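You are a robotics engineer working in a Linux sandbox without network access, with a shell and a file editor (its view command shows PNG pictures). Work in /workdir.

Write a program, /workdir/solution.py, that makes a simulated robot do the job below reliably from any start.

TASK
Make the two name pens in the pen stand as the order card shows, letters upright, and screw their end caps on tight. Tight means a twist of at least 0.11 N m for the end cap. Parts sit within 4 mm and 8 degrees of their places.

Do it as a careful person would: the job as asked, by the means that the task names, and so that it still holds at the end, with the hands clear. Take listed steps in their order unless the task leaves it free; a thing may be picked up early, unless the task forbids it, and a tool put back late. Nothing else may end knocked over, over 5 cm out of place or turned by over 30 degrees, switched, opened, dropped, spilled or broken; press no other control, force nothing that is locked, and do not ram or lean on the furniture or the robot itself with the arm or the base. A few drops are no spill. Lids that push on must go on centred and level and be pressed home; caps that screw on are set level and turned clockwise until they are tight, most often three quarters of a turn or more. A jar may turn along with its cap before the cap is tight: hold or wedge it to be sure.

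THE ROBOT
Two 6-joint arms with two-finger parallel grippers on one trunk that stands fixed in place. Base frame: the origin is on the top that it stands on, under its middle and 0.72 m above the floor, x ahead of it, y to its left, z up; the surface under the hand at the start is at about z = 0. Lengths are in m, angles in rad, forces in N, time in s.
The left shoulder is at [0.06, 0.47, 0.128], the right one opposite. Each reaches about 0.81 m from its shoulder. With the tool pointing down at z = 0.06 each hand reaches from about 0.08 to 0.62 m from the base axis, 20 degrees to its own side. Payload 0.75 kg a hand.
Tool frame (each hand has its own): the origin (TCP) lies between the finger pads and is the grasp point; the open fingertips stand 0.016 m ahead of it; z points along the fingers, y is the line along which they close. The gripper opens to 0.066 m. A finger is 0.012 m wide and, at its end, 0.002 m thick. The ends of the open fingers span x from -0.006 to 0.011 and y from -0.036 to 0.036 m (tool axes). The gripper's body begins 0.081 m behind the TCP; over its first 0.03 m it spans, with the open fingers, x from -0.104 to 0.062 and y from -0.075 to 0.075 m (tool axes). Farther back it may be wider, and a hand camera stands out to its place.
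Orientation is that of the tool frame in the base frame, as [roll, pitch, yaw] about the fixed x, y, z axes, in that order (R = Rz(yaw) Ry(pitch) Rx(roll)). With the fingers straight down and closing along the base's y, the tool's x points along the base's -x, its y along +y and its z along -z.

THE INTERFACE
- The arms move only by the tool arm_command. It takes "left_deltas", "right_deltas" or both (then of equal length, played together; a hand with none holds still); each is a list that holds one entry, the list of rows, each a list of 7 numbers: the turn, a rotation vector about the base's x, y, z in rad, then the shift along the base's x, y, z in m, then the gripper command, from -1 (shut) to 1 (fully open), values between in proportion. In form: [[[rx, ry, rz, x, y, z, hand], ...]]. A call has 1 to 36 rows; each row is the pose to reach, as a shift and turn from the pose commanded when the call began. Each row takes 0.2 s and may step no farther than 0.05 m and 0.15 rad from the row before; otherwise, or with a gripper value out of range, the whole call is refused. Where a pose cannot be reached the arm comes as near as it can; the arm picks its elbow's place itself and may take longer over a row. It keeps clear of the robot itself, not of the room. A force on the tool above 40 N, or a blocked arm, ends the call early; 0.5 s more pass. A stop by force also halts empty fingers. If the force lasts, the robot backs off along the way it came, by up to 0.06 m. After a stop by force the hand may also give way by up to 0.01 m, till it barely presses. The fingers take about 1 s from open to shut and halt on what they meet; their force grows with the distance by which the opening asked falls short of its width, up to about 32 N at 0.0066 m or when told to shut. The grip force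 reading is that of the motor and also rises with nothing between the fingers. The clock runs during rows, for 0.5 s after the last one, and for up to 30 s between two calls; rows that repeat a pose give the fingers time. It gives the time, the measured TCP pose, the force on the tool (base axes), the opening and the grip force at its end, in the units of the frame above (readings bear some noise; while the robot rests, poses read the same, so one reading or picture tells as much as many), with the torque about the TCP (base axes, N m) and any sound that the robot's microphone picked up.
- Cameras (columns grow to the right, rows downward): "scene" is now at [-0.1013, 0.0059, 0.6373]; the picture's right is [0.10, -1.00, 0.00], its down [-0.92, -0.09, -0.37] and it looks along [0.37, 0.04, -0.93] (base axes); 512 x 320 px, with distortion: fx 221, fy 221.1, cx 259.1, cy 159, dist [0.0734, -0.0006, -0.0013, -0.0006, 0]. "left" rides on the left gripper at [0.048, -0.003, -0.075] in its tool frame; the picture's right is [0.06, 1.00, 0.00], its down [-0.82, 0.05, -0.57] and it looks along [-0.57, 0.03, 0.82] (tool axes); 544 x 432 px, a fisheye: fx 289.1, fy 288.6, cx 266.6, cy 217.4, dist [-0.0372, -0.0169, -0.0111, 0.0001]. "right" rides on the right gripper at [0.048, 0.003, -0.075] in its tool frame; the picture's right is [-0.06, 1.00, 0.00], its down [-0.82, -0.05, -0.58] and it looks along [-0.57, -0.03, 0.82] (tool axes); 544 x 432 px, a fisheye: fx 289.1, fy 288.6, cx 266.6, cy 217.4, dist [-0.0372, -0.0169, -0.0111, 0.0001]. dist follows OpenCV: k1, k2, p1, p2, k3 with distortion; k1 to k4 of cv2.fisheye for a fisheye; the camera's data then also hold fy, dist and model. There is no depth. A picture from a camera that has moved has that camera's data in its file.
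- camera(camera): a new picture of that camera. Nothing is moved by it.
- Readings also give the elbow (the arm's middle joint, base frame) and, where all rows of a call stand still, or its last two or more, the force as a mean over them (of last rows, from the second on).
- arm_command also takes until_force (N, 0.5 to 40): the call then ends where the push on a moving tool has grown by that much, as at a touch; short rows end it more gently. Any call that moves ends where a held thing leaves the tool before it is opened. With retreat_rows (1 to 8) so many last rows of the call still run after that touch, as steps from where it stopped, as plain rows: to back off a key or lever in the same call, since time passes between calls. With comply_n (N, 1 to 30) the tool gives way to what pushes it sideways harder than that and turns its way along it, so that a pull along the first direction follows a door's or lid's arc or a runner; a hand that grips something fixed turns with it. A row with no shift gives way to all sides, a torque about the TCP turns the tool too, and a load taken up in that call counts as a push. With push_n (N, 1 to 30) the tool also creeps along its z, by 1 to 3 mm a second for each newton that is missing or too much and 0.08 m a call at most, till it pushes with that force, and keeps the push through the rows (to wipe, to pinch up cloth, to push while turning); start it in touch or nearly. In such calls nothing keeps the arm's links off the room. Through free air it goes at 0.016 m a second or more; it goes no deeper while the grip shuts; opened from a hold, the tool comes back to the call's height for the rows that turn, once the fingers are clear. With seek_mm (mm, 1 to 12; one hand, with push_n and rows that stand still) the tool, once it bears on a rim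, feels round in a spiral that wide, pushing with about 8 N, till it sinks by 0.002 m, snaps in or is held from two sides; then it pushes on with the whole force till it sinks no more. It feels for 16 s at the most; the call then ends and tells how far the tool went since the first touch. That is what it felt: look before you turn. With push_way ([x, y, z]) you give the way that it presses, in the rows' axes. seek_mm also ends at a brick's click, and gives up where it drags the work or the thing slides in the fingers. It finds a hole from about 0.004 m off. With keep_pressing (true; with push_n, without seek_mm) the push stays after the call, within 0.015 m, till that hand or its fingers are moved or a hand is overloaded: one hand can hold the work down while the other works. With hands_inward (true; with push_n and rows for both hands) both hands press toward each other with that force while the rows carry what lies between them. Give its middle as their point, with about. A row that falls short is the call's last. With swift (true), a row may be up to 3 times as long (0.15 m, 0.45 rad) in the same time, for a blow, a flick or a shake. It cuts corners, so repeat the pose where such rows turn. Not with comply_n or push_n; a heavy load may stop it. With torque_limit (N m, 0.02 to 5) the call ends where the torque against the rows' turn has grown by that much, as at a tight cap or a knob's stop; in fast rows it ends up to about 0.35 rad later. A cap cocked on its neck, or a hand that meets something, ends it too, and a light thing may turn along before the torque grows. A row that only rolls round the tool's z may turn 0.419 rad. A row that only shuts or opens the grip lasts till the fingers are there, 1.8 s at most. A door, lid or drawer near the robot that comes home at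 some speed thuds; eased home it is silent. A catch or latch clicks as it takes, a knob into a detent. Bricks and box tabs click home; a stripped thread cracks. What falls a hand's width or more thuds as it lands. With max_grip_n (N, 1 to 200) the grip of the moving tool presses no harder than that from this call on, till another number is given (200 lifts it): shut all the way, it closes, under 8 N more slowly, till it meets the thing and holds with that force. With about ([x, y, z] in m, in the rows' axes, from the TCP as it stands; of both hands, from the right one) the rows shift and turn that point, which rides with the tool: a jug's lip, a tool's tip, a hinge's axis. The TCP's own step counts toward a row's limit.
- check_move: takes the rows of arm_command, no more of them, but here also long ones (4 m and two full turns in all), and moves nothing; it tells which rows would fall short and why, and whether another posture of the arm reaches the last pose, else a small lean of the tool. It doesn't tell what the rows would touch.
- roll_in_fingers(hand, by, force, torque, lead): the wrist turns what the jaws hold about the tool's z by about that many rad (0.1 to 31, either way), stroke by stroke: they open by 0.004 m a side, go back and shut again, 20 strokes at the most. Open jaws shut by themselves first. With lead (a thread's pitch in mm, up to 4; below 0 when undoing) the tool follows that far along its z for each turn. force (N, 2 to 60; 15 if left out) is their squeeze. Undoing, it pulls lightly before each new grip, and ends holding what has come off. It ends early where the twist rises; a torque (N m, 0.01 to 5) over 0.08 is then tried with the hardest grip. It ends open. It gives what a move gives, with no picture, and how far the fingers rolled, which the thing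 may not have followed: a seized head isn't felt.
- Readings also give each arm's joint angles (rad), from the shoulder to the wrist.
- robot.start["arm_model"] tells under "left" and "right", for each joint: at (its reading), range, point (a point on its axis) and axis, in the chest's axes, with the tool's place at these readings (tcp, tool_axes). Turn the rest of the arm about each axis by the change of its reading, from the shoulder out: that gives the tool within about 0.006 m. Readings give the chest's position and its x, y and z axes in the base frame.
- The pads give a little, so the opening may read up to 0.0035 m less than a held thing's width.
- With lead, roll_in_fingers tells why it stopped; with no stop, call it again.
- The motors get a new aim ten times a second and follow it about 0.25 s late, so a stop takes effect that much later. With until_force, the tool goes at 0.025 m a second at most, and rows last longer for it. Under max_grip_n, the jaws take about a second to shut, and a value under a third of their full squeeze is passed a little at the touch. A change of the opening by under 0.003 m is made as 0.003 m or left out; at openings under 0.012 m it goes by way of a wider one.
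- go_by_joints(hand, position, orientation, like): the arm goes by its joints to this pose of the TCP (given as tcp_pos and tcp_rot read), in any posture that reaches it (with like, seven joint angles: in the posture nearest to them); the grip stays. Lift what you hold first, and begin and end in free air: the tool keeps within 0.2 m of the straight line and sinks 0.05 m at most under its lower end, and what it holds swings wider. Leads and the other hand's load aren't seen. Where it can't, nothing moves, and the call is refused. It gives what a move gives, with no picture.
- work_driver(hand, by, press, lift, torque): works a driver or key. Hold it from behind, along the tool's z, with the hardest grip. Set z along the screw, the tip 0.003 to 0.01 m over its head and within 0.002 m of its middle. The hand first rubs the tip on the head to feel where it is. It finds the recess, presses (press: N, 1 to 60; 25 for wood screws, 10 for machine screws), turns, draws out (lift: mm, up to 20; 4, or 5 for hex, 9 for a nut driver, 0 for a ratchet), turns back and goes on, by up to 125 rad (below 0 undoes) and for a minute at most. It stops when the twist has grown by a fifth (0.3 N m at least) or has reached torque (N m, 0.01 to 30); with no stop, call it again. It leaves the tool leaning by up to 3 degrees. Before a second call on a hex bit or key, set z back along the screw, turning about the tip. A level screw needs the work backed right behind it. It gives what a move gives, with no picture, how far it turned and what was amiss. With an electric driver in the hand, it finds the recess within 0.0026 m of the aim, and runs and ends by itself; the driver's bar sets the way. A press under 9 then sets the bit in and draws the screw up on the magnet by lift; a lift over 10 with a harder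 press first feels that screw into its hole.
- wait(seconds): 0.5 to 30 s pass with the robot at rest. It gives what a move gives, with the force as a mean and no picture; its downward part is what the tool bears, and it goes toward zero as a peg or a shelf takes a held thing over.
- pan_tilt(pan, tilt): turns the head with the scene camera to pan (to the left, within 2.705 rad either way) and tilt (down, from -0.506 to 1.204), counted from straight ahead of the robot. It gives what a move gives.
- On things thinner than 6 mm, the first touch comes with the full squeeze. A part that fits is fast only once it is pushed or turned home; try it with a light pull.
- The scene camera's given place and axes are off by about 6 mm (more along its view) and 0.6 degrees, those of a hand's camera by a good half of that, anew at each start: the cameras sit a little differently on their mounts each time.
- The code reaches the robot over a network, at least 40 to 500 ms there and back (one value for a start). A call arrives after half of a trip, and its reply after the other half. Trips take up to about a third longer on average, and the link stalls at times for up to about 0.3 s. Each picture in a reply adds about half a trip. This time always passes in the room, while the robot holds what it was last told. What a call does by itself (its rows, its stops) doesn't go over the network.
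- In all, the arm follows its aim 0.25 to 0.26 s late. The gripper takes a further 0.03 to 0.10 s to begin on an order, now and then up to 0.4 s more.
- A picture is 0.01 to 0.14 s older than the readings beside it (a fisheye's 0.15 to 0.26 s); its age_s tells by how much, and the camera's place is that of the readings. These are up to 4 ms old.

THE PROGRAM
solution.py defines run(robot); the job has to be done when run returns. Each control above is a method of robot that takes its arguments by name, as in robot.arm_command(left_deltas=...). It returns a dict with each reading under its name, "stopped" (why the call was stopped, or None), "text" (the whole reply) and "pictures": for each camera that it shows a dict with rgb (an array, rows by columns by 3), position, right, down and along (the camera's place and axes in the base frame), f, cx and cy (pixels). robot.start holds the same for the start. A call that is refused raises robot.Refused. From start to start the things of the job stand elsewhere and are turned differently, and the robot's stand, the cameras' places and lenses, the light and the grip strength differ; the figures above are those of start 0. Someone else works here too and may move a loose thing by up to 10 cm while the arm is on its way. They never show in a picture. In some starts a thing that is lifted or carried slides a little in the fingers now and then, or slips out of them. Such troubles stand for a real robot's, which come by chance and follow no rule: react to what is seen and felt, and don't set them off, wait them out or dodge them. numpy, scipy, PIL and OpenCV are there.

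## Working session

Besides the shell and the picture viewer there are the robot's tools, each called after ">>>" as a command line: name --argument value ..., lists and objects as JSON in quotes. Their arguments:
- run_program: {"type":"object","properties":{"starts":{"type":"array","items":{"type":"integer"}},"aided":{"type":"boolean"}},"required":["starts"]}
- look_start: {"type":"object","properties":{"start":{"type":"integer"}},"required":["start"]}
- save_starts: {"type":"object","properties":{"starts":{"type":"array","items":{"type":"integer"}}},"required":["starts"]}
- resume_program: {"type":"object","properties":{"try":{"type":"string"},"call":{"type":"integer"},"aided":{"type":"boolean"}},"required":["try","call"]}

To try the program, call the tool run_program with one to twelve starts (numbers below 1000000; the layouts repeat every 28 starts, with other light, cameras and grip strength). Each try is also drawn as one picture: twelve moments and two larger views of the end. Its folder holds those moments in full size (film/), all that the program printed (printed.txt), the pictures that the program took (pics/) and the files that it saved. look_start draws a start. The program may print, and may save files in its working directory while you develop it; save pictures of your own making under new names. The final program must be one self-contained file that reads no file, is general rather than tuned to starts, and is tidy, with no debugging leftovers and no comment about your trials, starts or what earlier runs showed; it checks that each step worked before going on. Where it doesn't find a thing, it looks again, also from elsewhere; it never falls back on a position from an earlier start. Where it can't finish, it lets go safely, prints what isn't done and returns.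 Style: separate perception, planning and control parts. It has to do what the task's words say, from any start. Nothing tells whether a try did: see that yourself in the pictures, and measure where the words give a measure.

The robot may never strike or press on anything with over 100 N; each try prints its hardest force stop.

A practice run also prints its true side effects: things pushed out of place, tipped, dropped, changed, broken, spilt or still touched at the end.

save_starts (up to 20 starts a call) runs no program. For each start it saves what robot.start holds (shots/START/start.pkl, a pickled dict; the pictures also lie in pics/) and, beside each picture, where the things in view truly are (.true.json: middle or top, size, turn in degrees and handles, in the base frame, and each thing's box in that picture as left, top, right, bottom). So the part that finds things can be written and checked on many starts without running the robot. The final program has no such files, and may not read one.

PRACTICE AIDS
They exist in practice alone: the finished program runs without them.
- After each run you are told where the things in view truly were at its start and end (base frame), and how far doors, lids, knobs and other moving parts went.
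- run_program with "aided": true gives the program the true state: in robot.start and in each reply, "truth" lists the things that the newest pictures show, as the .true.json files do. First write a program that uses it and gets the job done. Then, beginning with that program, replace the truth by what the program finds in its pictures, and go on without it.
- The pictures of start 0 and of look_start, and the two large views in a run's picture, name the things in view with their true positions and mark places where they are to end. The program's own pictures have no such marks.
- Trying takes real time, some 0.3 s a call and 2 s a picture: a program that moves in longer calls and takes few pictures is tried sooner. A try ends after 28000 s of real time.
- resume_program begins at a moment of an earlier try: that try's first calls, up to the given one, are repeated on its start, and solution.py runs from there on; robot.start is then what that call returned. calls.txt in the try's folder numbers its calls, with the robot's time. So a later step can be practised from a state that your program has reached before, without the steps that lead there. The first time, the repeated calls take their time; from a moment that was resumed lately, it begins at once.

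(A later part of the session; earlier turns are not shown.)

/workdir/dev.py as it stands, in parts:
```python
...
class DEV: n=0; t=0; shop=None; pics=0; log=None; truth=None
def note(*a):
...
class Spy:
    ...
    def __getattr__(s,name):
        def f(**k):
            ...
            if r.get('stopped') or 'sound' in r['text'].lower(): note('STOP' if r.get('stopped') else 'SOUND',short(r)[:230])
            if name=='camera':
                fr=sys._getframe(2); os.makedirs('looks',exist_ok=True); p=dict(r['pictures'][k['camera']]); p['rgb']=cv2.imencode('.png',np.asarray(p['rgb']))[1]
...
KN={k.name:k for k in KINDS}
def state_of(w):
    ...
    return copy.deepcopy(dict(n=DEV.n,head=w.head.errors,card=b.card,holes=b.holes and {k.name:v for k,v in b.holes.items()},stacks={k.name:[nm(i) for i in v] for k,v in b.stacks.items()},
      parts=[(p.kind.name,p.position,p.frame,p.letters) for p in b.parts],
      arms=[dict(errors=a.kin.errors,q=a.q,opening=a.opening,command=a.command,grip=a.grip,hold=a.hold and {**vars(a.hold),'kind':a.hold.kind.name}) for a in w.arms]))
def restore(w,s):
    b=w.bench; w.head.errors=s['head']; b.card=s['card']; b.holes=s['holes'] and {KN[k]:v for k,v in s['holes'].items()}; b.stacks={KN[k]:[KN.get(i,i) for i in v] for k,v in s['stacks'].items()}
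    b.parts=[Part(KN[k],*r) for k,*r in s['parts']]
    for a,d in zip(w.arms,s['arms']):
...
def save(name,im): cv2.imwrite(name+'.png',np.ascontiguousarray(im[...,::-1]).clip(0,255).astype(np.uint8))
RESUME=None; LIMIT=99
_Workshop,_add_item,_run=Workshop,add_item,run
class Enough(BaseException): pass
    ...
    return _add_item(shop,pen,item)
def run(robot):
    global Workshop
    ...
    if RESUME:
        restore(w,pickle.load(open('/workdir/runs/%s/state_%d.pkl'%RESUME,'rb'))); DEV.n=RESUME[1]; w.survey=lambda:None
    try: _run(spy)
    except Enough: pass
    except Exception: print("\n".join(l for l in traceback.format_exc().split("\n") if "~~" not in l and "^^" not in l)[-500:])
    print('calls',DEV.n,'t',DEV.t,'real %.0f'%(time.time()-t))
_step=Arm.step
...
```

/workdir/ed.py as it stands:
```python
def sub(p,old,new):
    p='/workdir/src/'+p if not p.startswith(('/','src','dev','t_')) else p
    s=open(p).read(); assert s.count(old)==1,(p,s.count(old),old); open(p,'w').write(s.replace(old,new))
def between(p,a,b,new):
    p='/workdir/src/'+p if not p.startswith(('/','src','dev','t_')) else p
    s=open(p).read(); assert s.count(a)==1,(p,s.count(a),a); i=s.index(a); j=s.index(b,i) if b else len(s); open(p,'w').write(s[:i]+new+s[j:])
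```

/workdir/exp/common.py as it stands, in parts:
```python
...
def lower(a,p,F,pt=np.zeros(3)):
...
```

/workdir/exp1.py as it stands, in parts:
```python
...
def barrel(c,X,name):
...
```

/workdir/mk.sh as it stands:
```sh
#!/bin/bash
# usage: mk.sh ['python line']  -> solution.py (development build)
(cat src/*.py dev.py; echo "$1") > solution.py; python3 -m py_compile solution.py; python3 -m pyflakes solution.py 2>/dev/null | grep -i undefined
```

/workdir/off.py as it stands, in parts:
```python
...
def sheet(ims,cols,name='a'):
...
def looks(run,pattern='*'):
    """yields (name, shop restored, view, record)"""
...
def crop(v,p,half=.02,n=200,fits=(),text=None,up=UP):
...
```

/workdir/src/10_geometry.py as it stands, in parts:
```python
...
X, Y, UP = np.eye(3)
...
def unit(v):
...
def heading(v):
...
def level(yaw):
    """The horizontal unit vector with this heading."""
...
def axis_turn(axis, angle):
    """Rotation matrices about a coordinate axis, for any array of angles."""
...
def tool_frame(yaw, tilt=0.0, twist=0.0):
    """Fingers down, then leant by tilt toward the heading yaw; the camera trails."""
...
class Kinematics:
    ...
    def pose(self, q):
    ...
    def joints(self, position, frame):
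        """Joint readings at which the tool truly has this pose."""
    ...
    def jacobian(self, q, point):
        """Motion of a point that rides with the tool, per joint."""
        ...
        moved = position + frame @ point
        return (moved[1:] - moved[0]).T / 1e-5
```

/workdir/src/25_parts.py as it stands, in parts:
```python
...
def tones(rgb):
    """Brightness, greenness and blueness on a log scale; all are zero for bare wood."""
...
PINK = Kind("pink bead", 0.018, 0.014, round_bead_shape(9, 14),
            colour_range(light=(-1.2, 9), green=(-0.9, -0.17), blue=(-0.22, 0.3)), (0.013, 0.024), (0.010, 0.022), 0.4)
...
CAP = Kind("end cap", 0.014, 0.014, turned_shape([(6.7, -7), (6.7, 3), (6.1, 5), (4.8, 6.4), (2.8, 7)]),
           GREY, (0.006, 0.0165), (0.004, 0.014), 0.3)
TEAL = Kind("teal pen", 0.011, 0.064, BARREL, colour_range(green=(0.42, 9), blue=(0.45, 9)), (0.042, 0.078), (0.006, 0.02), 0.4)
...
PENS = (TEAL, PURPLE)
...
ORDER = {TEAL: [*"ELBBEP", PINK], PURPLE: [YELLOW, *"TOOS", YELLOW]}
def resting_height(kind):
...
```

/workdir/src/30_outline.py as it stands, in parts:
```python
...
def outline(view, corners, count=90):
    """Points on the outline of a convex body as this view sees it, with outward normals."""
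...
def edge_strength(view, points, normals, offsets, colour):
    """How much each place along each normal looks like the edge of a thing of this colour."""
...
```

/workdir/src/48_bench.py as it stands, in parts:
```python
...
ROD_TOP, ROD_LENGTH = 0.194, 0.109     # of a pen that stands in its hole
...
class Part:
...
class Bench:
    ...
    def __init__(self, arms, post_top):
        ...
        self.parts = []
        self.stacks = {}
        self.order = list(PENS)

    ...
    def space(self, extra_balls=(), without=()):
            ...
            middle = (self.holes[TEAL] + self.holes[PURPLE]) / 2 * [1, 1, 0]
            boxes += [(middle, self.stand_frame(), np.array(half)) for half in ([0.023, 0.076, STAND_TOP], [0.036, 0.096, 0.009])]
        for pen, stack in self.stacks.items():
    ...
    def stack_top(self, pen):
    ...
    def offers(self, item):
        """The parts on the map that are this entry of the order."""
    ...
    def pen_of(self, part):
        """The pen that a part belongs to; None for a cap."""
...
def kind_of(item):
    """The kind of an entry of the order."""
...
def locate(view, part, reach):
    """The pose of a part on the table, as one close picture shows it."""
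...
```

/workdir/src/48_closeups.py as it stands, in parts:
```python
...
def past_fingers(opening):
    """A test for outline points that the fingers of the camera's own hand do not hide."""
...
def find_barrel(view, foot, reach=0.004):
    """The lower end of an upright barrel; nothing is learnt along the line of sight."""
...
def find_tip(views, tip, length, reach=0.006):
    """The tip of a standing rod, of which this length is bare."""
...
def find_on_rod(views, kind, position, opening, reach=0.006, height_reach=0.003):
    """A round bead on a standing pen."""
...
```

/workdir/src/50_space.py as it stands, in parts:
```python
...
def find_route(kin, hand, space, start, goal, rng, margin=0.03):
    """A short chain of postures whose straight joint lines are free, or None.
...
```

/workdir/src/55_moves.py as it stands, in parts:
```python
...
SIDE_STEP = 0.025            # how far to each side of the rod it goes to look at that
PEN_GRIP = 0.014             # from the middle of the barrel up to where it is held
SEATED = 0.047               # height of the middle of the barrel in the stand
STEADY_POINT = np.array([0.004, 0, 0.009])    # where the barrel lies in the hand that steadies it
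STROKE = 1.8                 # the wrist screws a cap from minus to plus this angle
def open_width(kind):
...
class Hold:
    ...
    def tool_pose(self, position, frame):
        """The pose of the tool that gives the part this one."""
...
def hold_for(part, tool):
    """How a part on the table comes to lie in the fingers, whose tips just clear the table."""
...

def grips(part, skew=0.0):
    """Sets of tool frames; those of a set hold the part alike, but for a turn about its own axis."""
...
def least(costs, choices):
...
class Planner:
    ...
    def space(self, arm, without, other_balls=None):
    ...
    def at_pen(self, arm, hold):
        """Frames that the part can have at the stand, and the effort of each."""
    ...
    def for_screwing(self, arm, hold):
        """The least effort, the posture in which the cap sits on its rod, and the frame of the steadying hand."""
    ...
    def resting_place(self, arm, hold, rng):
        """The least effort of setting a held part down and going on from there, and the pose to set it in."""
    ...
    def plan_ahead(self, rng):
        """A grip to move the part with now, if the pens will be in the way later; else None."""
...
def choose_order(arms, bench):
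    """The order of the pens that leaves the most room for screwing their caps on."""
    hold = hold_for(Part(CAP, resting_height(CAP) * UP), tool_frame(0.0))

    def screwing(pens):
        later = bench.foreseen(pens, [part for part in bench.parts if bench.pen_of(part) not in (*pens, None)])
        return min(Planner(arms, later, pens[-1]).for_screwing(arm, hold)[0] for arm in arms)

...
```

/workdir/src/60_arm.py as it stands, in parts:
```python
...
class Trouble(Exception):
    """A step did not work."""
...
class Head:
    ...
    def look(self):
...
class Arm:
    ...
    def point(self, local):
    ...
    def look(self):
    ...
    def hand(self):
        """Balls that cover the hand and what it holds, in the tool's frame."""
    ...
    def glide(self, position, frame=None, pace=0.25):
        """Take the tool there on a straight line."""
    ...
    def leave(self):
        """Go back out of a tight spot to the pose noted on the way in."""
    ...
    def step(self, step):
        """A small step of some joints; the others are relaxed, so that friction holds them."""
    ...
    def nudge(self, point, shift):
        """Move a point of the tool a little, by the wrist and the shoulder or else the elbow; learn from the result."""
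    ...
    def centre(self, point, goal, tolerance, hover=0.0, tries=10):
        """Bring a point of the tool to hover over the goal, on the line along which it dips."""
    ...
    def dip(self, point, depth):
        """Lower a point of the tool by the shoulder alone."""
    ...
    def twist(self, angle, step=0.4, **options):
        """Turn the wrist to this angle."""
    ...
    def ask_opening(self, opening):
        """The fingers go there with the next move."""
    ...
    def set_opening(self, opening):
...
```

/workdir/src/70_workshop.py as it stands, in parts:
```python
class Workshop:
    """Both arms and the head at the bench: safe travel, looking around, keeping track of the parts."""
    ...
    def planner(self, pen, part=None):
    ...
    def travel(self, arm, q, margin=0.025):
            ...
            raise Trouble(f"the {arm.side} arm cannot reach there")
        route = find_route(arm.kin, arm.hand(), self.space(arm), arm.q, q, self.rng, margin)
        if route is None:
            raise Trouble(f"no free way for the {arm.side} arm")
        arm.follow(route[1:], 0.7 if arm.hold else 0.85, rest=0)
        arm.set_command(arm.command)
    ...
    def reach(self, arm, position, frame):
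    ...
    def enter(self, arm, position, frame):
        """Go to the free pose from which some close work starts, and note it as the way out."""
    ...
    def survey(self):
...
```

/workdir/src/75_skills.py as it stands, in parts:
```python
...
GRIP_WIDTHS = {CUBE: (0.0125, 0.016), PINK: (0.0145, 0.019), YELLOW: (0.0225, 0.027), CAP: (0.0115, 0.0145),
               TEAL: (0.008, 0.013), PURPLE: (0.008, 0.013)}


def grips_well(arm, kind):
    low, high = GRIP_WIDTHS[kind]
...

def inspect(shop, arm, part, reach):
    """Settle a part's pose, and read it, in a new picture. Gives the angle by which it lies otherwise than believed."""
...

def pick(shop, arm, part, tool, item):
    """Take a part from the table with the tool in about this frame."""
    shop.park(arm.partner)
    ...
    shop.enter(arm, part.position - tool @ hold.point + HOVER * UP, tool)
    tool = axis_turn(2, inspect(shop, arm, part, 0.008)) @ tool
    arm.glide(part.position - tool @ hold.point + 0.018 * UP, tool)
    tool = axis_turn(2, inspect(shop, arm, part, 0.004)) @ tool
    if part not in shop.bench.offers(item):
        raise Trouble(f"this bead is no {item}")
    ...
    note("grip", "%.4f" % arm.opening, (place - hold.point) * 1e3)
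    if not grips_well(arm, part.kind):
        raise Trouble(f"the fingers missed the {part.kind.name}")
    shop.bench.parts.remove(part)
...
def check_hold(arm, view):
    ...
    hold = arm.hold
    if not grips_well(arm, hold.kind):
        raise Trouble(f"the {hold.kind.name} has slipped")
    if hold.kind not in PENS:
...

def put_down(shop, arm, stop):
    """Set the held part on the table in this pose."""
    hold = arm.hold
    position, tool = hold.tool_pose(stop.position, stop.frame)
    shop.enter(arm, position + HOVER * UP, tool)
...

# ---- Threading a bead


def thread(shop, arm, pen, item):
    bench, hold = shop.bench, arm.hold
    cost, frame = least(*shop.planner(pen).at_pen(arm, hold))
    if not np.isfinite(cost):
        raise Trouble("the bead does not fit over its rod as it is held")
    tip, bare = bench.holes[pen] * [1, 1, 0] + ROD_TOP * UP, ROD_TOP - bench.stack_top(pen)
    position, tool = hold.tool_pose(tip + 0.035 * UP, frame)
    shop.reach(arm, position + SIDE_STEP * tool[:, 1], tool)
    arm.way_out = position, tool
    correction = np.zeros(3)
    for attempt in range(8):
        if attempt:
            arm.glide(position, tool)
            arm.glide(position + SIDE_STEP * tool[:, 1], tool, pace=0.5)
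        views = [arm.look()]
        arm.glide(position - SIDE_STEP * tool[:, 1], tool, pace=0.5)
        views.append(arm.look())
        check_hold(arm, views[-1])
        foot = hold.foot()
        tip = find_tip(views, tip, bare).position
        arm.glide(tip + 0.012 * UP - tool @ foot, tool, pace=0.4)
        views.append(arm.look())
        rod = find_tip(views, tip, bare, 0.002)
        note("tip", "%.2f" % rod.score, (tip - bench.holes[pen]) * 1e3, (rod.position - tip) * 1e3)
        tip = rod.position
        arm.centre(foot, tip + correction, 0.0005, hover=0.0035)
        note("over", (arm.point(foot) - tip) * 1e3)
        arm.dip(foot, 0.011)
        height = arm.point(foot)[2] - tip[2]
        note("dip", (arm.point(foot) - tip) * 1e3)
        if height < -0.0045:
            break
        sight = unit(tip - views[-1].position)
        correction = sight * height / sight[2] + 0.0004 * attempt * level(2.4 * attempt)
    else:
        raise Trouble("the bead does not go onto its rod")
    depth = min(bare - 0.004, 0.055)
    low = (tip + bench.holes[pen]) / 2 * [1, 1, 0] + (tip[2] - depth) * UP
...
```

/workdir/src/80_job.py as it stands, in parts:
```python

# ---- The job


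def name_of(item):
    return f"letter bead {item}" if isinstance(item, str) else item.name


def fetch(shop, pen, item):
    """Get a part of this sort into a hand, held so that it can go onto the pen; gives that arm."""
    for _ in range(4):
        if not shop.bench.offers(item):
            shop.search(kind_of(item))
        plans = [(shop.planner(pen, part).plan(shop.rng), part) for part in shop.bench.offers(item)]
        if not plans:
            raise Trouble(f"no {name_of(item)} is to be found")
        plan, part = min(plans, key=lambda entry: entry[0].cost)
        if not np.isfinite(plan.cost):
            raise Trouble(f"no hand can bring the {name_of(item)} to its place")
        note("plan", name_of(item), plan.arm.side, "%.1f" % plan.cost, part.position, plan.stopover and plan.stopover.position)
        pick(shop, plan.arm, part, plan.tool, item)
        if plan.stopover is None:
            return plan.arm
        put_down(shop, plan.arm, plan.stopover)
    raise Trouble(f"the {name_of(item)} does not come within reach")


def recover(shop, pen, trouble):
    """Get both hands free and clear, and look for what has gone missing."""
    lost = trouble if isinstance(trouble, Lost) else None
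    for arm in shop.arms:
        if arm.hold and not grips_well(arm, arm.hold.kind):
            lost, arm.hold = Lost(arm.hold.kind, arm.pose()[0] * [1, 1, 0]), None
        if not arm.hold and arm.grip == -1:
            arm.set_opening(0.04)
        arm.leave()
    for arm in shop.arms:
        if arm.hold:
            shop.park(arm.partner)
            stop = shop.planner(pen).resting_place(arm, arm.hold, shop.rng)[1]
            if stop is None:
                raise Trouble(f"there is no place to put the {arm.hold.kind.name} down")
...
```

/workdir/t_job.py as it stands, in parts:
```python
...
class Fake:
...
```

View /workdir/v/a.png

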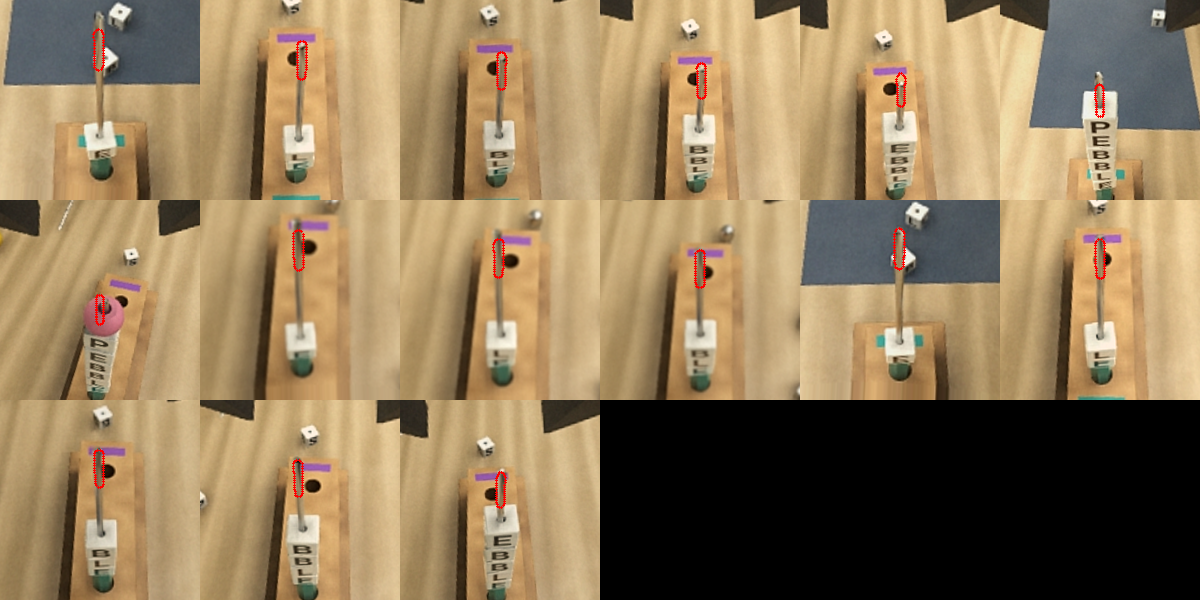

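```bash
cd /workdir && cat > /tmp/e.py <<'E'
import sys; sys.path.insert(0,'/workdir')
from ed import *
sub('10_geometry.py','''        return (moved[1:] - moved[0]).T / 1e-5
''','''        return (moved[1:] - moved[0]).T / 1e-5

    def raised(self, q, height):
        """The posture in which a turn of the shoulder alone has lifted the tool by this much."""
        return q + np.eye(6)[1] * height / self.jacobian(q, np.zeros(3))[2, 1]
''')
sub('48_bench.py','[0.036, 0.096, 0.009]','[0.035, 0.095, 0.007]')
sub('48_bench.py','''        self.stacks = {}
''','''        self.stacks, self.finished = {}, []
''')
sub('70_workshop.py','''        route = find_route(arm.kin, arm.hand(), self.space(arm), arm.q, q, self.rng, margin)
        if route is None:
            raise Trouble(f"no free way for the {arm.side} arm")
''','''        for share in (1.0, 0.6, 0.3):
            route = find_route(arm.kin, arm.hand(), self.space(arm), arm.q, q, self.rng, share * margin)
            if route is not None:
                break
        else:
            raise Trouble(f"no free way for the {arm.side} arm")
''')
sub('55_moves.py','''def grips(part, skew=0.0):''','''CAP_HOLD = hold_for(Part(CAP, resting_height(CAP) * UP), tool_frame(0.0))


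def grips(part, skew=0.0):''')
sub('55_moves.py','''    hold = hold_for(Part(CAP, resting_height(CAP) * UP), tool_frame(0.0))

''','')
sub('55_moves.py','for_screwing(arm, hold)[0] for arm in arms','for_screwing(arm, CAP_HOLD)[0] for arm in arms')
s=open('/workdir/src/48_closeups.py').read()
open('/workdir/src/48_closeups.py','w').write(s+'''

def tops_stack(views, kind, position):
    """Whether two views agree that the uppermost bead on a rod is at about this place, and not lower."""
    first, second = fits = [locate(view, Part(kind, position), 0.008) for view in views]
    note("stack", "%.2f %.2f" % (first.score, second.score), (first.position - position) * 1e3, (second.position - first.position) * 1e3)
    return min(fit.score for fit in fits) > 0.8 * kind.least_score and np.linalg.norm(first.position - second.position) < 0.0024
''')

between('75_skills.py','def grips_well','def inspect','''def grips(arm, kind, slack=0.0):
    """Whether the fingers are as far apart as on such a part; slack allows for one that sits askew."""
    low, high = GRIP_WIDTHS[kind]
    return low < arm.opening < high + slack


def still_holds(arm):
    return grips(arm, arm.hold.kind, ASKEW)


'''.replace('def grips(','def grips_well(').replace('return grips(','return grips_well('))
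sub('75_skills.py','''PURPLE: (0.008, 0.013)}
''','''PURPLE: (0.008, 0.013)}
ASKEW = 0.006
''')
sub('75_skills.py','''    if not grips_well(arm, part.kind):
        raise Trouble(f"the fingers missed the {part.kind.name}")''','''    if not grips_well(arm, part.kind, ASKEW):
        raise Trouble(f"the fingers missed the {part.kind.name}")''')
sub('75_skills.py','''    if not grips_well(arm, hold.kind):
        raise Trouble(f"the {hold.kind.name} has slipped")''','''    if not still_holds(arm):
        raise Trouble(f"the {hold.kind.name} has slipped")''')
sub('75_skills.py','''def pick(shop, arm, part, tool, item):
    """Take a part from the table with the tool in about this frame."""''','''def pick(shop, arm, part, tool, item=None):
    """Take a part from the table with the tool in about this frame, if it proves to be this entry of the order."""''')
sub('75_skills.py','''    tool = axis_turn(2, inspect(shop, arm, part, 0.008)) @ tool
''','''    turned = inspect(shop, arm, part, 0.008)
    if abs(turned) > 0.2:
        raise Trouble(f"the {part.kind.name} lies otherwise than planned for")
    tool = axis_turn(2, turned) @ tool
''')
sub('75_skills.py','''    if part not in shop.bench.offers(item):''','''    if item and part not in shop.bench.offers(item):''')
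between('75_skills.py','def put_down','    position, tool = hold.tool_pose(stop','''def set_aside(shop, arm, pen):
    """Put the held part down where it can be taken well for its pen."""
    shop.park(arm.partner)
    hold = arm.hold
    stop = shop.planner(pen).resting_place(arm, hold, shop.rng)[1]
    if stop is None:
        raise Trouble(f"there is no place to put the {hold.kind.name} down")
    note("aside", stop.position * 1e3)
''')
between('75_skills.py','# ---- Threading a bead',None,'''# ---- Threading a bead


def look_from_sides(arm):
    """Two pictures, from either side of the way out."""
    position, tool = arm.way_out
    views = []
    for side in sorted((1, -1), key=lambda side: -side * (arm.pose()[0] - position) @ tool[:, 1]):
        arm.glide(position + side * SIDE_STEP * tool[:, 1], tool, pace=0.5)
        views.append(arm.look())
    return views


def lower_onto_rod(arm, hole, bare):
    """Find the rod's tip, set the held bead over it, and take it down the bare length of the rod."""
    hold, tool = arm.hold, arm.way_out[1]
    tip, correction = hole * [1, 1, 0] + ROD_TOP * UP, np.zeros(3)
    for attempt in range(8):
        views = look_from_sides(arm)
        check_hold(arm, views[-1])
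        foot = hold.foot()
        tip = find_tip(views, tip, bare).position
        arm.glide(tip + 0.012 * UP - tool @ foot, tool, pace=0.4)
        views.append(arm.look())
        rod = find_tip(views, tip, bare, 0.002)
        note("tip", "%.2f" % rod.score, (tip - hole) * 1e3, (rod.position - tip) * 1e3)
        tip = rod.position
        arm.centre(foot, tip + correction, 0.0005, hover=0.0035)
        note("over", (arm.point(foot) - tip) * 1e3)
        arm.dip(foot, 0.011)
        height = arm.point(foot)[2] - tip[2]
        note("dip", (arm.point(foot) - tip) * 1e3)
        if height < -0.0045:
            break
        sight = unit(tip - views[-1].position)
        correction = sight * height / sight[2] + 0.0004 * attempt * level(2.4 * attempt)
        arm.glide(*arm.way_out)
    else:
        raise Trouble("the bead does not go onto its rod")
    depth = min(bare - 0.004, 0.055)
    arm.glide(tip + ((hole - tip) * [1, 1, 0] / 0.11 - UP) * depth - tool @ foot, tool, pace=0.15)
    note("low", (arm.point(foot) - tip) * 1e3, depth)
    if arm.point(foot)[2] > tip[2] - 0.6 * depth:
        raise Trouble("the bead sticks on its rod")


def thread(shop, arm, pen, item):
    bench, kind, hole = shop.bench, arm.hold.kind, shop.bench.holes[pen]
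    cost, frame = least(*shop.planner(pen).at_pen(arm, arm.hold))
    if not np.isfinite(cost):
        raise Trouble("the bead does not fit over its rod as it is held")
    position, tool = arm.hold.tool_pose(hole * [1, 1, 0] + (ROD_TOP + 0.035) * UP, frame)
    shop.reach(arm, position + SIDE_STEP * tool[:, 1], tool)
    arm.way_out = position, tool
    try:
        lower_onto_rod(arm, hole, ROD_TOP - bench.stack_top(pen))
    except Trouble:
        if still_holds(arm):
            raise
    release(arm)
    arm.glide(position, tool, pace=0.4)
    place = hole * [1, 1, 0] + (bench.stack_top(pen) + kind.height / 2) * UP
    threaded = any(tops_stack(look_from_sides(arm), kind, place) for _ in range(3))
    arm.way_out = None
    if not threaded:
        raise Lost(kind, hole * [1, 1, 0])
    bench.stacks[pen].append(item)


# ---- Screwing a cap on

TIGHT = 0.15    # N m, with a margin over what the task asks
LIFT = 0.035    # by which the shoulder raises the hand clear of a cap


def steady(shop, arm, pen, tool):
    """Take hold of a standing pen's barrel."""
    middle = shop.bench.holes[pen] * [1, 1, 0] + (SEATED + PEN_GRIP) * UP
    back = -unit(tool[:, 2] * [1, 1, 0])
    arm.ask_opening(open_width(CAP))
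    shop.enter(arm, middle - tool @ STEADY_POINT + 0.04 * back, tool)
    arm.glide(middle - tool @ STEADY_POINT, tool)
    for _ in range(3):
        fit = find_barrel(arm.look(), middle - 0.013 * UP)
        miss = (fit.position + 0.013 * fit.frame[:, 2] - arm.point(STEADY_POINT)) @ tool[:, 1]
        note("steady", "%.2f" % fit.score, miss * 1e3, (arm.point(STEADY_POINT) - middle) * 1e3)
        if abs(miss) < 0.0006:
            break
        arm.nudge(STEADY_POINT, miss * tool[:, 1])
    arm.set_opening(0.0)
    if not grips_well(arm, pen):
        raise Trouble("the fingers missed the barrel")


def stroke(arm):
    """Turn clockwise through the wrist's range; tells whether the torque ended the turn."""
    try:
        arm.twist(STROKE, torque_limit=TIGHT)
    except Stopped as stop:
        if "torque" not in str(stop):
            raise
        return True
    return False


def find_stack_top(arm, bead, top):
    """The middle of the last bead's upper face, seen from both ends of the wrist's range."""
    views = []
    for angle in (STROKE, -STROKE):
        arm.twist(angle)
        views.append(arm.look())
    if arm.hold:
        check_hold(arm, views[-1])
    fit = find_on_rod(views, bead, top - bead.height / 2 * UP, arm.opening, 0.008)
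    note("top", "%.2f" % fit.score, (fit.position + bead.height / 2 * UP - top) * 1e3)
    if fit.score < 0.25:
        raise Trouble(f"the {bead.name} is not to be seen on its pen")
    return fit.position + bead.height / 2 * UP


def come_down(arm, point, goal, hover):
    """Swing down by the shoulder until a point of the upright tool hovers over the goal."""
    tool = tool_frame(0.0)
    tool = axis_turn(2, heading(arm.pose()[1][:, 1]) - heading(tool[:, 1])) @ tool
    arm.follow([arm.kin.raised(arm.kin.joints(goal - tool @ point, tool), hover)], 0.25)


def start_cap(arm, bead, top):
    """Set the held cap on the rod and turn it until a pull shows that the thread has it."""
    helper = arm.partner
    for attempt in range(6):
        top, foot = find_stack_top(arm, bead, top), arm.hold.foot()
        tip = top + 0.005 * UP + 0.0005 * np.sqrt(attempt) * level(2.4 * attempt)
        come_down(arm, foot, tip, 0.008)
        arm.centre(foot, tip, 0.0005, hover=0.003)
        note("over", (arm.point(foot) - top) * 1e3)
        arm.dip(foot, 0.009)
        note("dip", (arm.point(foot) - top) * 1e3)
        cocked = stroke(arm)
        if cocked:
            arm.twist(-STROKE)
        gap = arm.point(foot)[2] - helper.point(STEADY_POINT)[2]
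        note("first", cocked, (arm.point(foot) - top) * 1e3, helper.point(STEADY_POINT) * 1e3)
        arm.dip(foot, -0.012)
        note("pull", (arm.point(foot) - top) * 1e3, helper.point(STEADY_POINT) * 1e3)
        if arm.point(foot)[2] - helper.point(STEADY_POINT)[2] < gap + 0.005:
            arm.step(np.zeros(6))
            return top
        arm.follow([arm.kin.raised(arm.q, LIFT - 0.012)], 0.3)
    raise Trouble("the cap does not take to its thread")


def regrip(arm, bead, top):
    """Turn the open hand back and shut it on the cap again."""
    arm.twist(-STROKE)
    for _ in range(3):
        fit = find_on_rod([arm.look()], bead, top - bead.height / 2 * UP, arm.opening, 0.008, 0.0001)
        goal = fit.position + (bead.height / 2 + 0.002) * UP
        miss = goal - arm.point(CAP_HOLD.foot())
        note("regrip", "%.2f" % fit.score, miss * 1e3)
        if np.linalg.norm(miss[:2]) < 0.001 and abs(miss[2]) < 0.0015:
            break
        arm.centre(CAP_HOLD.foot(), goal, 0.0007, tries=5)
        if np.linalg.norm(miss) < 0.004:
            break
    arm.set_opening(0.0)
    return grips_well(arm, CAP)


def tighten(arm, bead, top):
    """Turn stroke by stroke, until the torque ends one stroke and, soon after its start, the next."""
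    resisted = False
    for _ in range(18):
        arm.set_opening(open_width(CAP))
        if regrip(arm, bead, top):
            resisted, resisted_before = stroke(arm), resisted
            note("stroke", "%.2f" % arm.q[5], "%.4f" % arm.opening, (arm.point(CAP_HOLD.foot()) - top) * 1e3)
            arm.step(np.zeros(6))
            if resisted and resisted_before and arm.q[5] < 1.2 - STROKE:
                return arm.set_opening(open_width(CAP))
    raise Trouble("the cap does not get tight")


def screw(shop, arm, pen):
    """Screw the held cap on, or go on with the one that the pen has, while the other hand steadies the barrel."""
    bench, helper, bead = shop.bench, arm.partner, ORDER[pen][-1]
    cost, seated, helper_tool = shop.planner(pen).for_screwing(arm, arm.hold or CAP_HOLD)
    if not np.isfinite(cost):
        raise Trouble("there is no room to screw the cap on as it is held")
    top = bench.holes[pen] * [1, 1, 0] + (ROD_TOP - ROD_LENGTH + sum(kind_of(item).height for item in ORDER[pen])) * UP
    shop.park(arm)
    steady(shop, helper, pen, helper_tool)
    if not arm.hold:
        arm.ask_opening(open_width(CAP))
    shop.travel(arm, arm.kin.raised(seated, LIFT))
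    try:
        if arm.hold:
            top, arm.hold = start_cap(arm, bead, top), None
            bench.stacks[pen].append(CAP)
        else:
            top = find_stack_top(arm, bead, top)
            come_down(arm, CAP_HOLD.foot(), top, 0.002)
        tighten(arm, bead, top)
    finally:
        arm.way_out = arm.kin.pose(arm.kin.raised(arm.q, LIFT))
    bench.finished.append(pen)
    arm.leave()
    shop.park(arm)
    helper.set_opening(open_width(CAP))
    helper.leave()
''')
open('/workdir/src/80_job.py','w').write('''

# ---- The job

ATTEMPTS = 6


def name_of(item):
    return f"letter bead {item}" if isinstance(item, str) else item.name


def fetch(shop, pen, item):
    """Get a part of this sort into a hand, held so that it can go onto the pen; gives that arm."""
    for _ in range(4):
        if not shop.bench.offers(item):
            shop.search(kind_of(item))
        plans = [(shop.planner(pen, part).plan(shop.rng), part) for part in shop.bench.offers(item)]
        if not plans:
            raise Trouble(f"no {name_of(item)} is to be found")
        plan, part = min(plans, key=lambda entry: entry[0].cost)
        if not np.isfinite(plan.cost):
            raise Trouble(f"no hand can bring the {name_of(item)} to its place")
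        note("plan", name_of(item), plan.arm.side, "%.1f" % plan.cost, part.position, plan.direct)
        pick(shop, plan.arm, part, plan.tool, item)
        if plan.direct and grips_well(plan.arm, part.kind):
            return plan.arm
        set_aside(shop, plan.arm, pen)
    raise Trouble(f"the {name_of(item)} does not come within reach")


def make_room(shop):
    """Move the parts that could hardly be taken once the pens stand."""
    for part in list(shop.bench.parts):
        pen = shop.bench.pen_of(part) or shop.bench.order[-1]
        plan = shop.planner(pen, part).plan_ahead(shop.rng)
        if plan:
            note("plan", "room for", part.kind.name, plan.arm.side, "%.1f" % plan.cost, part.position)
            pick(shop, plan.arm, part, plan.tool)
            set_aside(shop, plan.arm, pen)


def missing(bench, pen):
    """What is still to go to a pen's place in the stand, in order."""
    return [pen, *ORDER[pen], CAP][len(bench.stacks[pen]) + 1 if pen in bench.stacks else 0:]


def advance(shop, pen):
    """Do the next step on a pen."""
    item = next(iter(missing(shop.bench, pen)), None)
    if item is None:
        screw(shop, min(shop.arms, key=lambda arm: shop.planner(pen).for_screwing(arm, CAP_HOLD)[0]), pen)
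    elif item is pen:
        stand_pen(shop, fetch(shop, pen, item), pen)
    elif item is CAP:
        screw(shop, fetch(shop, pen, item), pen)
    else:
        thread(shop, fetch(shop, pen, item), pen, item)


def recover(shop, pen, trouble):
    """Get both hands free and clear, and look for what has gone missing."""
    lost = trouble if isinstance(trouble, Lost) else None
    for arm in shop.arms:
        if arm.hold:
            arm.set_opening(0.0)
            if not still_holds(arm):
                lost, arm.hold = Lost(arm.hold.kind, arm.pose()[0] * [1, 1, 0]), None
        if not arm.hold and arm.grip == -1:
            arm.set_opening(max(arm.opening + 0.012, 0.03))
    for arm in shop.arms:
        arm.leave()
    for arm in shop.arms:
        if arm.hold:
            set_aside(shop, arm, pen)
    if lost:
        shop.search(lost.kind, lost.place)


def persist(shop, pen, step):
    """Try a step until it works, with a recovery after each failure; tells whether it did."""
    trouble = None
    for _ in range(ATTEMPTS):
        try:
            if trouble:
                recover(shop, pen, trouble)
            step()
            return True
        except Trouble as new_trouble:
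            trouble = new_trouble
            print(f"Trouble with the {pen.name}: {trouble}")
    with suppress(Trouble):
        recover(shop, pen, None)
    return False


def assemble(shop):
    bench = shop.bench
    bench.order = choose_order(shop.arms, bench)
    persist(shop, bench.order[0], lambda: make_room(shop))
    for pen in bench.order:
        while pen not in bench.finished and persist(shop, pen, lambda: advance(shop, pen)):
            pass


def run(robot):
    shop = Workshop(robot)
    try:
        shop.survey()
        assemble(shop)
    except Trouble as trouble:
        print(f"Cannot go on: {trouble}")
    for arm in shop.arms:
        with suppress(Trouble):
            shop.park(arm)
    for pen in PENS:
        if pen not in shop.bench.finished:
            print(f"Not done on the {pen.name}:", ", ".join([*map(name_of, missing(shop.bench, pen)), "tightening the cap"]))
''')
# dev
sub('dev.py',"parts=[(p.kind.name","order=[k.name for k in b.order],finished=[k.name for k in b.finished],parts=[(p.kind.name")
sub('dev.py',"    b.parts=[Part(","    b.order=[KN[k] for k in s.get('order',[k.name for k in PENS])]; b.finished=[KN[k] for k in s.get('finished',[])]\n    b.parts=[Part(")
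between('dev.py',"_Workshop,_add_item","def run(robot)",'''_Workshop,_advance,_run,_make_room=Workshop,advance,run,make_room
class Enough(BaseException): pass
def mark(shop,*a):
    pickle.dump(state_of(shop),open('state_%d.pkl'%DEV.n,'wb')); note('=====',*a,'t %.0f'%DEV.t)
def advance(shop,pen):
    global LIMIT
    mark(shop,pen.name,name_of((missing(shop.bench,pen)+['tighten'])[0]))
    LIMIT-=1
    if LIMIT<0: raise Enough
    return _advance(shop,pen)
def make_room(shop):
    if shop.bench.stacks: return
    mark(shop,'room',shop.bench.order[0].name,len(shop.bench.parts)); _make_room(shop)
_print=print
def print(*a,**k):
    if 'file' not in k: note('PRINT',*a); a=(DEV.n,*a)
    _print(*a,**k)
''')
sub('dev.py',"w.survey=lambda:None","w.survey=lambda:None\n        if w.bench.stacks: globals()['choose_order']=lambda arms,b:b.order")
sub('dev.py',"            if name=='camera':","            if 'torque_limit' in k: note('torque',np.array(r[[x for x in k if x.endswith('deltas')][0].split('_')[0]+'_torque'])*100)\n            if name=='camera':")
sub('dev.py',"    except Exception: print(","    except Exception: note(traceback.format_exc()); print(")
sub('dev.py',"    print('calls'","    if not RESUME or LIMIT>0:\n        spy.pan_tilt(pan=0,tilt=0.45); save('end',np.asarray(spy.r.camera(camera='scene')['pictures']['scene']['rgb']))\n    print('calls'")
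E
python3 /tmp/e.py && cat lib.py | head -20 && ./mk.sh '' && grep -n "put_down\|stopover\b" src/*.py
```

```text
import glob
for f in sorted(glob.glob('/workdir/src/*.py'))+['/workdir/dev.py']: exec(compile(open(f).read(),f,'exec'))
def plot(series,name='a',cols=3,W=480,H=300):
    """series: list of (title,[(x,y,color),...])"""
    rows=(len(series)+cols-1)//cols; im=np.full((rows*H,cols*W,3),255,np.uint8)
    for k,(t,ss) in enumerate(series):
        ox,oy=k%cols*W,k//cols*H; X=np.concatenate([s[0] for s in ss]);Y=np.concatenate([s[1] for s in ss])
        x0,x1,y0,y1=X.min(),X.max(),Y.min(),Y.max(); f=lambda x,y:(int(ox+20+(x-x0)/(x1-x0+1e-12)*(W-40)),int(oy+H-15-(y-y0)/(y1-y0+1e-12)*(H-40)))
        cv2.rectangle(im,f(x0,y0),f(x1,y1),(200,200,200))
        if y0<0<y1: cv2.line(im,f(x0,0),f(x1,0),(200,200,200))
        if x0<0<x1: cv2.line(im,f(0,y0),f(0,y1),(200,200,200))
        for x,y,c in ss:
            for a,b in zip(x,y): cv2.circle(im,f(a,b),2,c,-1)
        cv2.putText(im,'%s x[%.3g,%.3g] y[%.3g,%.3g]'%(t,x0,x1,y0,y1),(ox+20,oy+16),0,.45,(0,0,0))
    cv2.imwrite(f'/workdir/v/{name}.png',im)
```

```bash
cd /workdir && python3 - <<'E'
from ed import *
sub('75_skills.py','''            arm.step(np.zeros(6))
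            return top''','''            arm.dip(foot, 0.005)
            arm.step(np.zeros(6))
            return top''')
E
./mk.sh "RESUME=('042_start2',326);LIMIT=3"
```

```text
(no output)
```

>>> resume_program --try "042_start2" --call 326

```text
start 2: the program ran to its end; ended at 734 s after 219 calls; force stops 0; side effects: none; picture: runs/048_start2/film.png
truly, at the start (base frame, m): teal pen middle [0.302, -0.265, 0.006], turned 180.0 degrees; letter bead middle [0.365, 0.041, 0.008], turned 6.0 degrees; letter bead middle [0.287, 0.193, 0.008], turned -123.0 degrees; letter bead middle [0.274, 0.147, 0.008], turned -139.0 degrees; letter bead middle [0.163, 0.142, 0.008], turned 24.0 degrees; letter bead middle [0.362, 0.081, 0.008], turned 112.0 degrees; letter bead middle [0.38, -0.049, 0.008], turned -133.0 degrees; pink round bead middle [0.123, -0.031, 0.007], turned 83.0 degrees; purple pen middle [0.376, -0.255, 0.006], turned -179.0 degrees; yellow round bead middle [0.435, 0.027, 0.011], turned 15.0 degrees; letter bead middle [0.336, 0.289, 0.008], turned 173.0 degrees; letter bead middle [0.108, 0.288, 0.008], turned -69.0 degrees; letter bead middle [0.405, 0.157, 0.008], turned 41.0 degrees; letter bead middle [0.275, -0.134, 0.008], turned -150.0 degrees; yellow round bead middle [0.448, -0.118, 0.011], turned 35.0 degrees; end cap middle [0.105, -0.269, 0.007], turned 154.0 degrees
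truly, at the end (base frame, m): teal pen middle [0.269, 0.047, 0.099], turned -178.0 degrees; letter bead middle [0.269, 0.047, 0.091], turned 39.0 degrees; letter bead middle [0.268, 0.048, 0.106], turned 135.0 degrees; letter bead middle [0.268, 0.049, 0.136], turned -39.0 degrees; letter bead middle [0.268, 0.048, 0.121], turned -42.0 degrees; letter bead middle [0.268, 0.049, 0.151], turned -125.0 degrees; letter bead middle [0.267, 0.05, 0.166], turned -124.0 degrees; pink round bead middle [0.267, 0.05, 0.181], turned -155.0 degrees; purple pen middle [0.27, -0.046, 0.099], turned 133.0 degrees; yellow round bead middle [0.27, -0.046, 0.095], turned 43.0 degrees; letter bead middle [0.336, 0.289, 0.008], turned 173.0 degrees; letter bead middle [0.108, 0.288, 0.008], turned -69.0 degrees; letter bead middle [0.405, 0.157, 0.008], turned 41.0 degrees; letter bead middle [0.275, -0.134, 0.008], turned -150.0 degrees; yellow round bead middle [0.448, -0.118, 0.011], turned 35.0 degrees; end cap middle [0.105, -0.269, 0.007], turned 154.0 degrees
545 calls 545 t 734.2 real 439
```

```bash
cd /workdir && cut -c1-170 runs/048_start2/log.txt | grep -v "^[0-9]* \(barrel\|hold\)"
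```

```text
326 ===== teal pen end cap t 0
326 plan end cap right 3.9 [0.179, -0.312, 0.007] False
331 inspect end cap 0.50 [ 0.1 -0.2  0. ] 0
333 inspect end cap 0.46 [ 0.  -0.2  0. ] 0
337 inspect end cap 0.49 [0.6 0.4 0. ] 0
338 grip 0.0129 [ 0.8 -0.3  0. ]
340 aside [140.  80.   7.]
348 plan end cap left 2.7 [0.141, 0.077, 0.007] True
353 inspect end cap 0.39 [1.4 1.3 0. ] 0
355 inspect end cap 0.38 [-0.6  0.7  0. ] 0
359 inspect end cap 0.44 [-0.7 -0.3  0. ] 0
360 grip 0.0126 [-0.7 -0.9  0.2]
368 steady 0.67 -1.1799132891224202 [-1.1 -0.1  2.5]
370 steady 0.67 -0.09662566165300619 [-0.8  0.6  3. ]
377 top 0.27 [-4.5  6.1 -1.5]
379 over [-0.2  0.6  9.2]
380 dip [-0.5 -0.5  4. ]
381 torque [-9. -5. -2.]
381 first False [1.5 0.4 3.7] [274.6  44.7  63.6]
382 pull [1.6 0.  4.9] [274.9  45.   64.6]
387 regrip 0.40 [ 2.5  0.9 -2.6]
391 torque [-3. -8.  4.]
391 stroke 1.79 0.0129 [ 4.9 -2.4  0.3]
395 regrip 0.41 [2.7 1.7 1.5]
400 torque [-5.  4.  1.]
400 stroke 1.79 0.0122 [ 4.8 -2.7  2.3]
404 regrip 0.38 [ 2.6  1.5 -0.4]
411 torque [-23. -16.   2.]
411 stroke 1.79 0.0129 [ 5.  -3.5  2.9]
415 regrip 0.31 [ 3.6  2.6 -0.8]
417 regrip 0.37 [-1.1  0.8 -0.7]
420 torque [-8. -6.  2.]
420 stroke 1.79 0.0122 [ 4.6 -3.2  2.6]
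424 regrip 0.40 [ 2.9  2.7 -0.3]
427 torque [-21.  -7.   0.]
427 stroke 1.79 0.0129 [ 4.8 -3.5  2.8]
431 regrip 0.40 [ 3.1  1.9 -0.7]
436 torque [-25.  -6.  10.]
436 stroke 1.78 0.0122 [ 4.2 -3.8  2.9]
440 regrip 0.40 [ 2.9  1.8 -0.8]
447 STOP stopped in row 3 (left hand): the torque grew by the amount asked; the commanded pose is now the measured one
447 torque [-9. -3. -1.]
447 stroke -1.22 0.0126 [ 4.1 -3.3  3.2]
452 regrip 0.40 [-2.   2.1 -0.8]
455 STOP stopped in row 3 (left hand): the torque grew by the amount asked; the commanded pose is now the measured one
455 torque [-25.   1.  -5.]
455 stroke -1.19 0.0126 [ 3.6 -1.2  3.3]
464 ===== purple pen purple pen t 635
464 plan purple pen right 1.7 [0.382, -0.305, 0.005] True
467 inspect purple pen 0.57 [ 0.3 -0.5  0. ] 0
469 inspect purple pen 0.56 [0.  0.6 0. ] 0
478 inspect purple pen 0.56 [0.1 0.3 0. ] 0
479 grip 0.0115 [-1.4  0.1  1.5]
504 dip [-0.5 -0.8 -6.4]
506 in [  0.3   0.3 -23. ]
509 ===== purple pen yellow bead t 688
509 plan yellow bead right 1.1 [0.44, 0.026, 0.011] True
514 inspect yellow bead 0.57 [-0.8  0.5  0. ] 0
516 inspect yellow bead 0.56 [0.5 0.1 0. ] 0
523 inspect yellow bead 0.54 [-0.1 -0.3  0. ] 0
524 grip 0.0226 [-0.2 -0.3  0. ]
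534 tip 0.59 [  0.4  -1.2 148. ] [-0.1 -0.1  0.4]
536 over [ 0.1 -0.7  4. ]
537 dip [ 0.3  0.5 -6.2]
538 low [  0.1   1.7 -58.3] 0.055
545 stack 0.55 0.58 [ 0.1 -0.5  0. ] [-0.4 -1.6  0. ]
545 ===== purple pen letter bead T t 734
545 PRINT calls 545 t 734.2 real 439
```

```bash
cd /workdir && cp runs/042_start2/start.pkl runs/048_start2/ 2>/dev/null; cat > t_v.py <<'E'
from off import *
ims=[]
for name,w,v,r in looks(sys.argv[1],'*'):
    n=int(name[:4])
    if not int(sys.argv[2])<=n<=int(sys.argv[3]) or not any(k in name for k in ('find_stack','regrip')): continue
    b=w.bench; pen=min(b.stacks,key=lambda p:np.linalg.norm((b.holes[p]-v.arm.pose()[0])[:2])); bead=ORDER[pen][-1]
    c=b.holes[pen]*[1,1,0]+(.085+sum(kind_of(i).height for i in ORDER[pen])-bead.height/2)*UP
    f=find_on_rod([v],bead,c-.0015*UP,v.arm.opening,.008,.0001)
    ims.append(crop(v,c+.005*UP,.03,300,[(bead.shape,f)],name[:4]+' %.2f '%f.score+str((f.position-c)*1e3)))
sheet(ims[:12],4)
E
python3 t_v.py 048_start2 360 460
```

```text
(no output)
```

View /workdir/v/a.png

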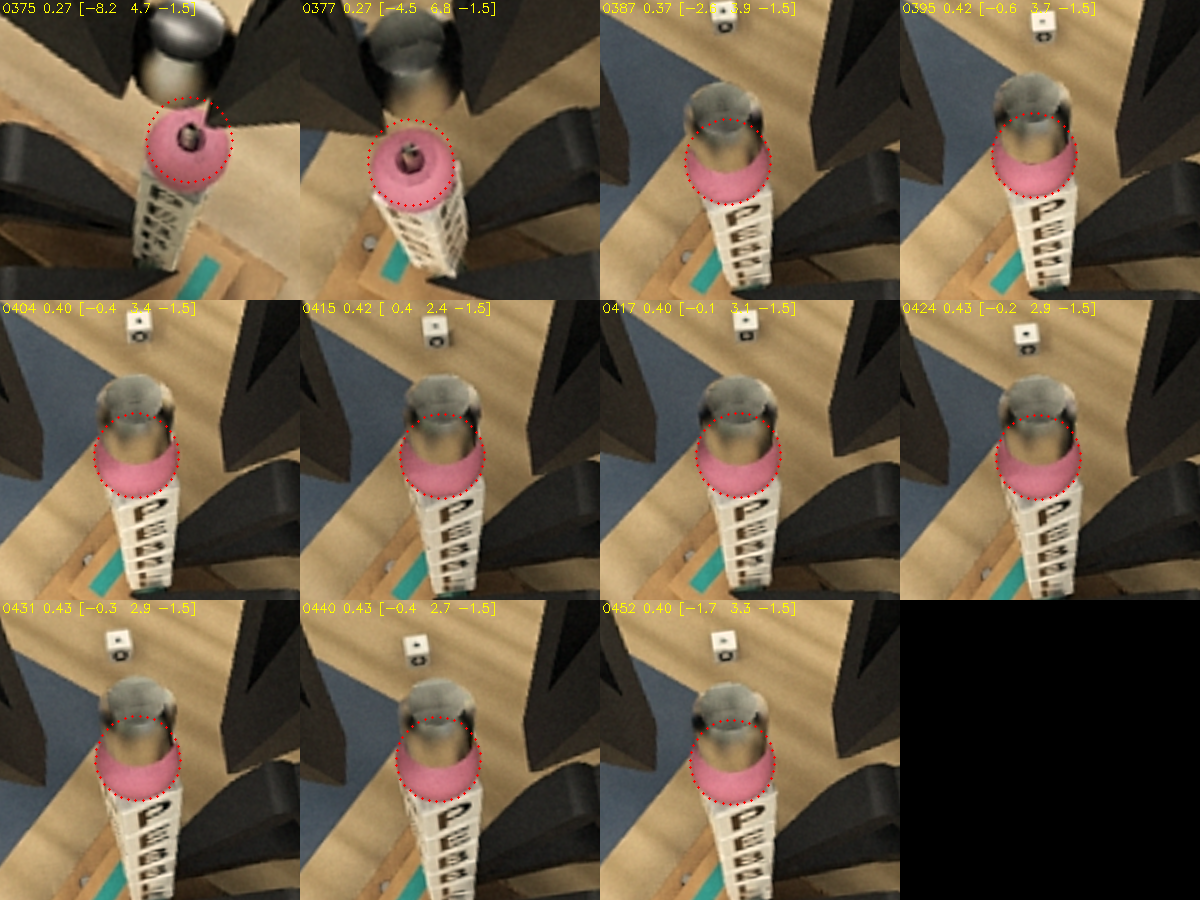

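```bash
cd /workdir && cat > t.py <<'E'
from off import *
ims=[]
for name,w,v,r in looks('048_start2','*find_stack*'):
    b=w.bench; pen=TEAL; bead=PINK
    c=b.holes[pen]*[1,1,0]+(.085+sum(kind_of(i).height for i in ORDER[pen])-bead.height/2-.0015)*UP+[-.0065,.0057,0]
    P,N=outline(v,c+bead.shape); k=past_fingers(v.arm.opening)(v,P,N); print(k.mean(), v.arm.opening)
    s=edge_strength(v,P,N,np.arange(-20,21)*.00015,bead.colour); print(s.mean(0).round(2)*100)
    f=find_on_rod([v],bead,c,v.arm.opening,.002,.0001); print(f.score,(f.position-c)*1e3)
    im=crop(v,c,.02,300,[(bead.shape,f)]); ims+=[im,bead.colour(crop(v,c,.02,300))*255]
    print(im[110,150],im[190,150],[t.round(2) for t in tones(im[110,150])],[t.round(2) for t in tones(im[200,150])])
sheet(ims,4)
E
python3 t.py
```

```text
0 0.8444444444444444 0.0122
0 [ 8. 16. 21. 24. 25. 27. 28. 30. 32. 33. 35. 37. 38. 40. 42. 43. 45. 47. 49. 51. 50. 46. 40. 34. 28. 21. 14.  9.  6.  5.  5.  5.  5.  5.  5.  5.  5.  4.  4.  3.  2.]
0 0.6072247079983785 [ 0.5 -0.1  0. ]
0 [135.4  89.5  87.7] [166.2  95.   99. ] [np.float64(-0.35), np.float64(-0.22), np.float64(0.11)] [np.float64(-0.29), np.float64(-0.36), np.float64(0.01)]
0 0.9333333333333333 0.0122
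0 [ 7. 16. 22. 25. 28. 30. 32. 33. 34. 36. 38. 39. 41. 43. 45. 48. 48. 46. 43. 40. 38. 35. 33. 31. 29. 26. 22. 18. 14. 10.  8.  7.  6.  6.  6.  6.  5.  5.  4.  3.  2.]
0 0.5481235848857301 [ 0.8 -0.1  0. ]
0 [105.9  93.3  82.3] [225.1 139.4 151.3] [np.float64(-0.44), np.float64(0.05), np.float64(0.28)] [np.float64(0.06), np.float64(-0.3), np.float64(0.11)]
```

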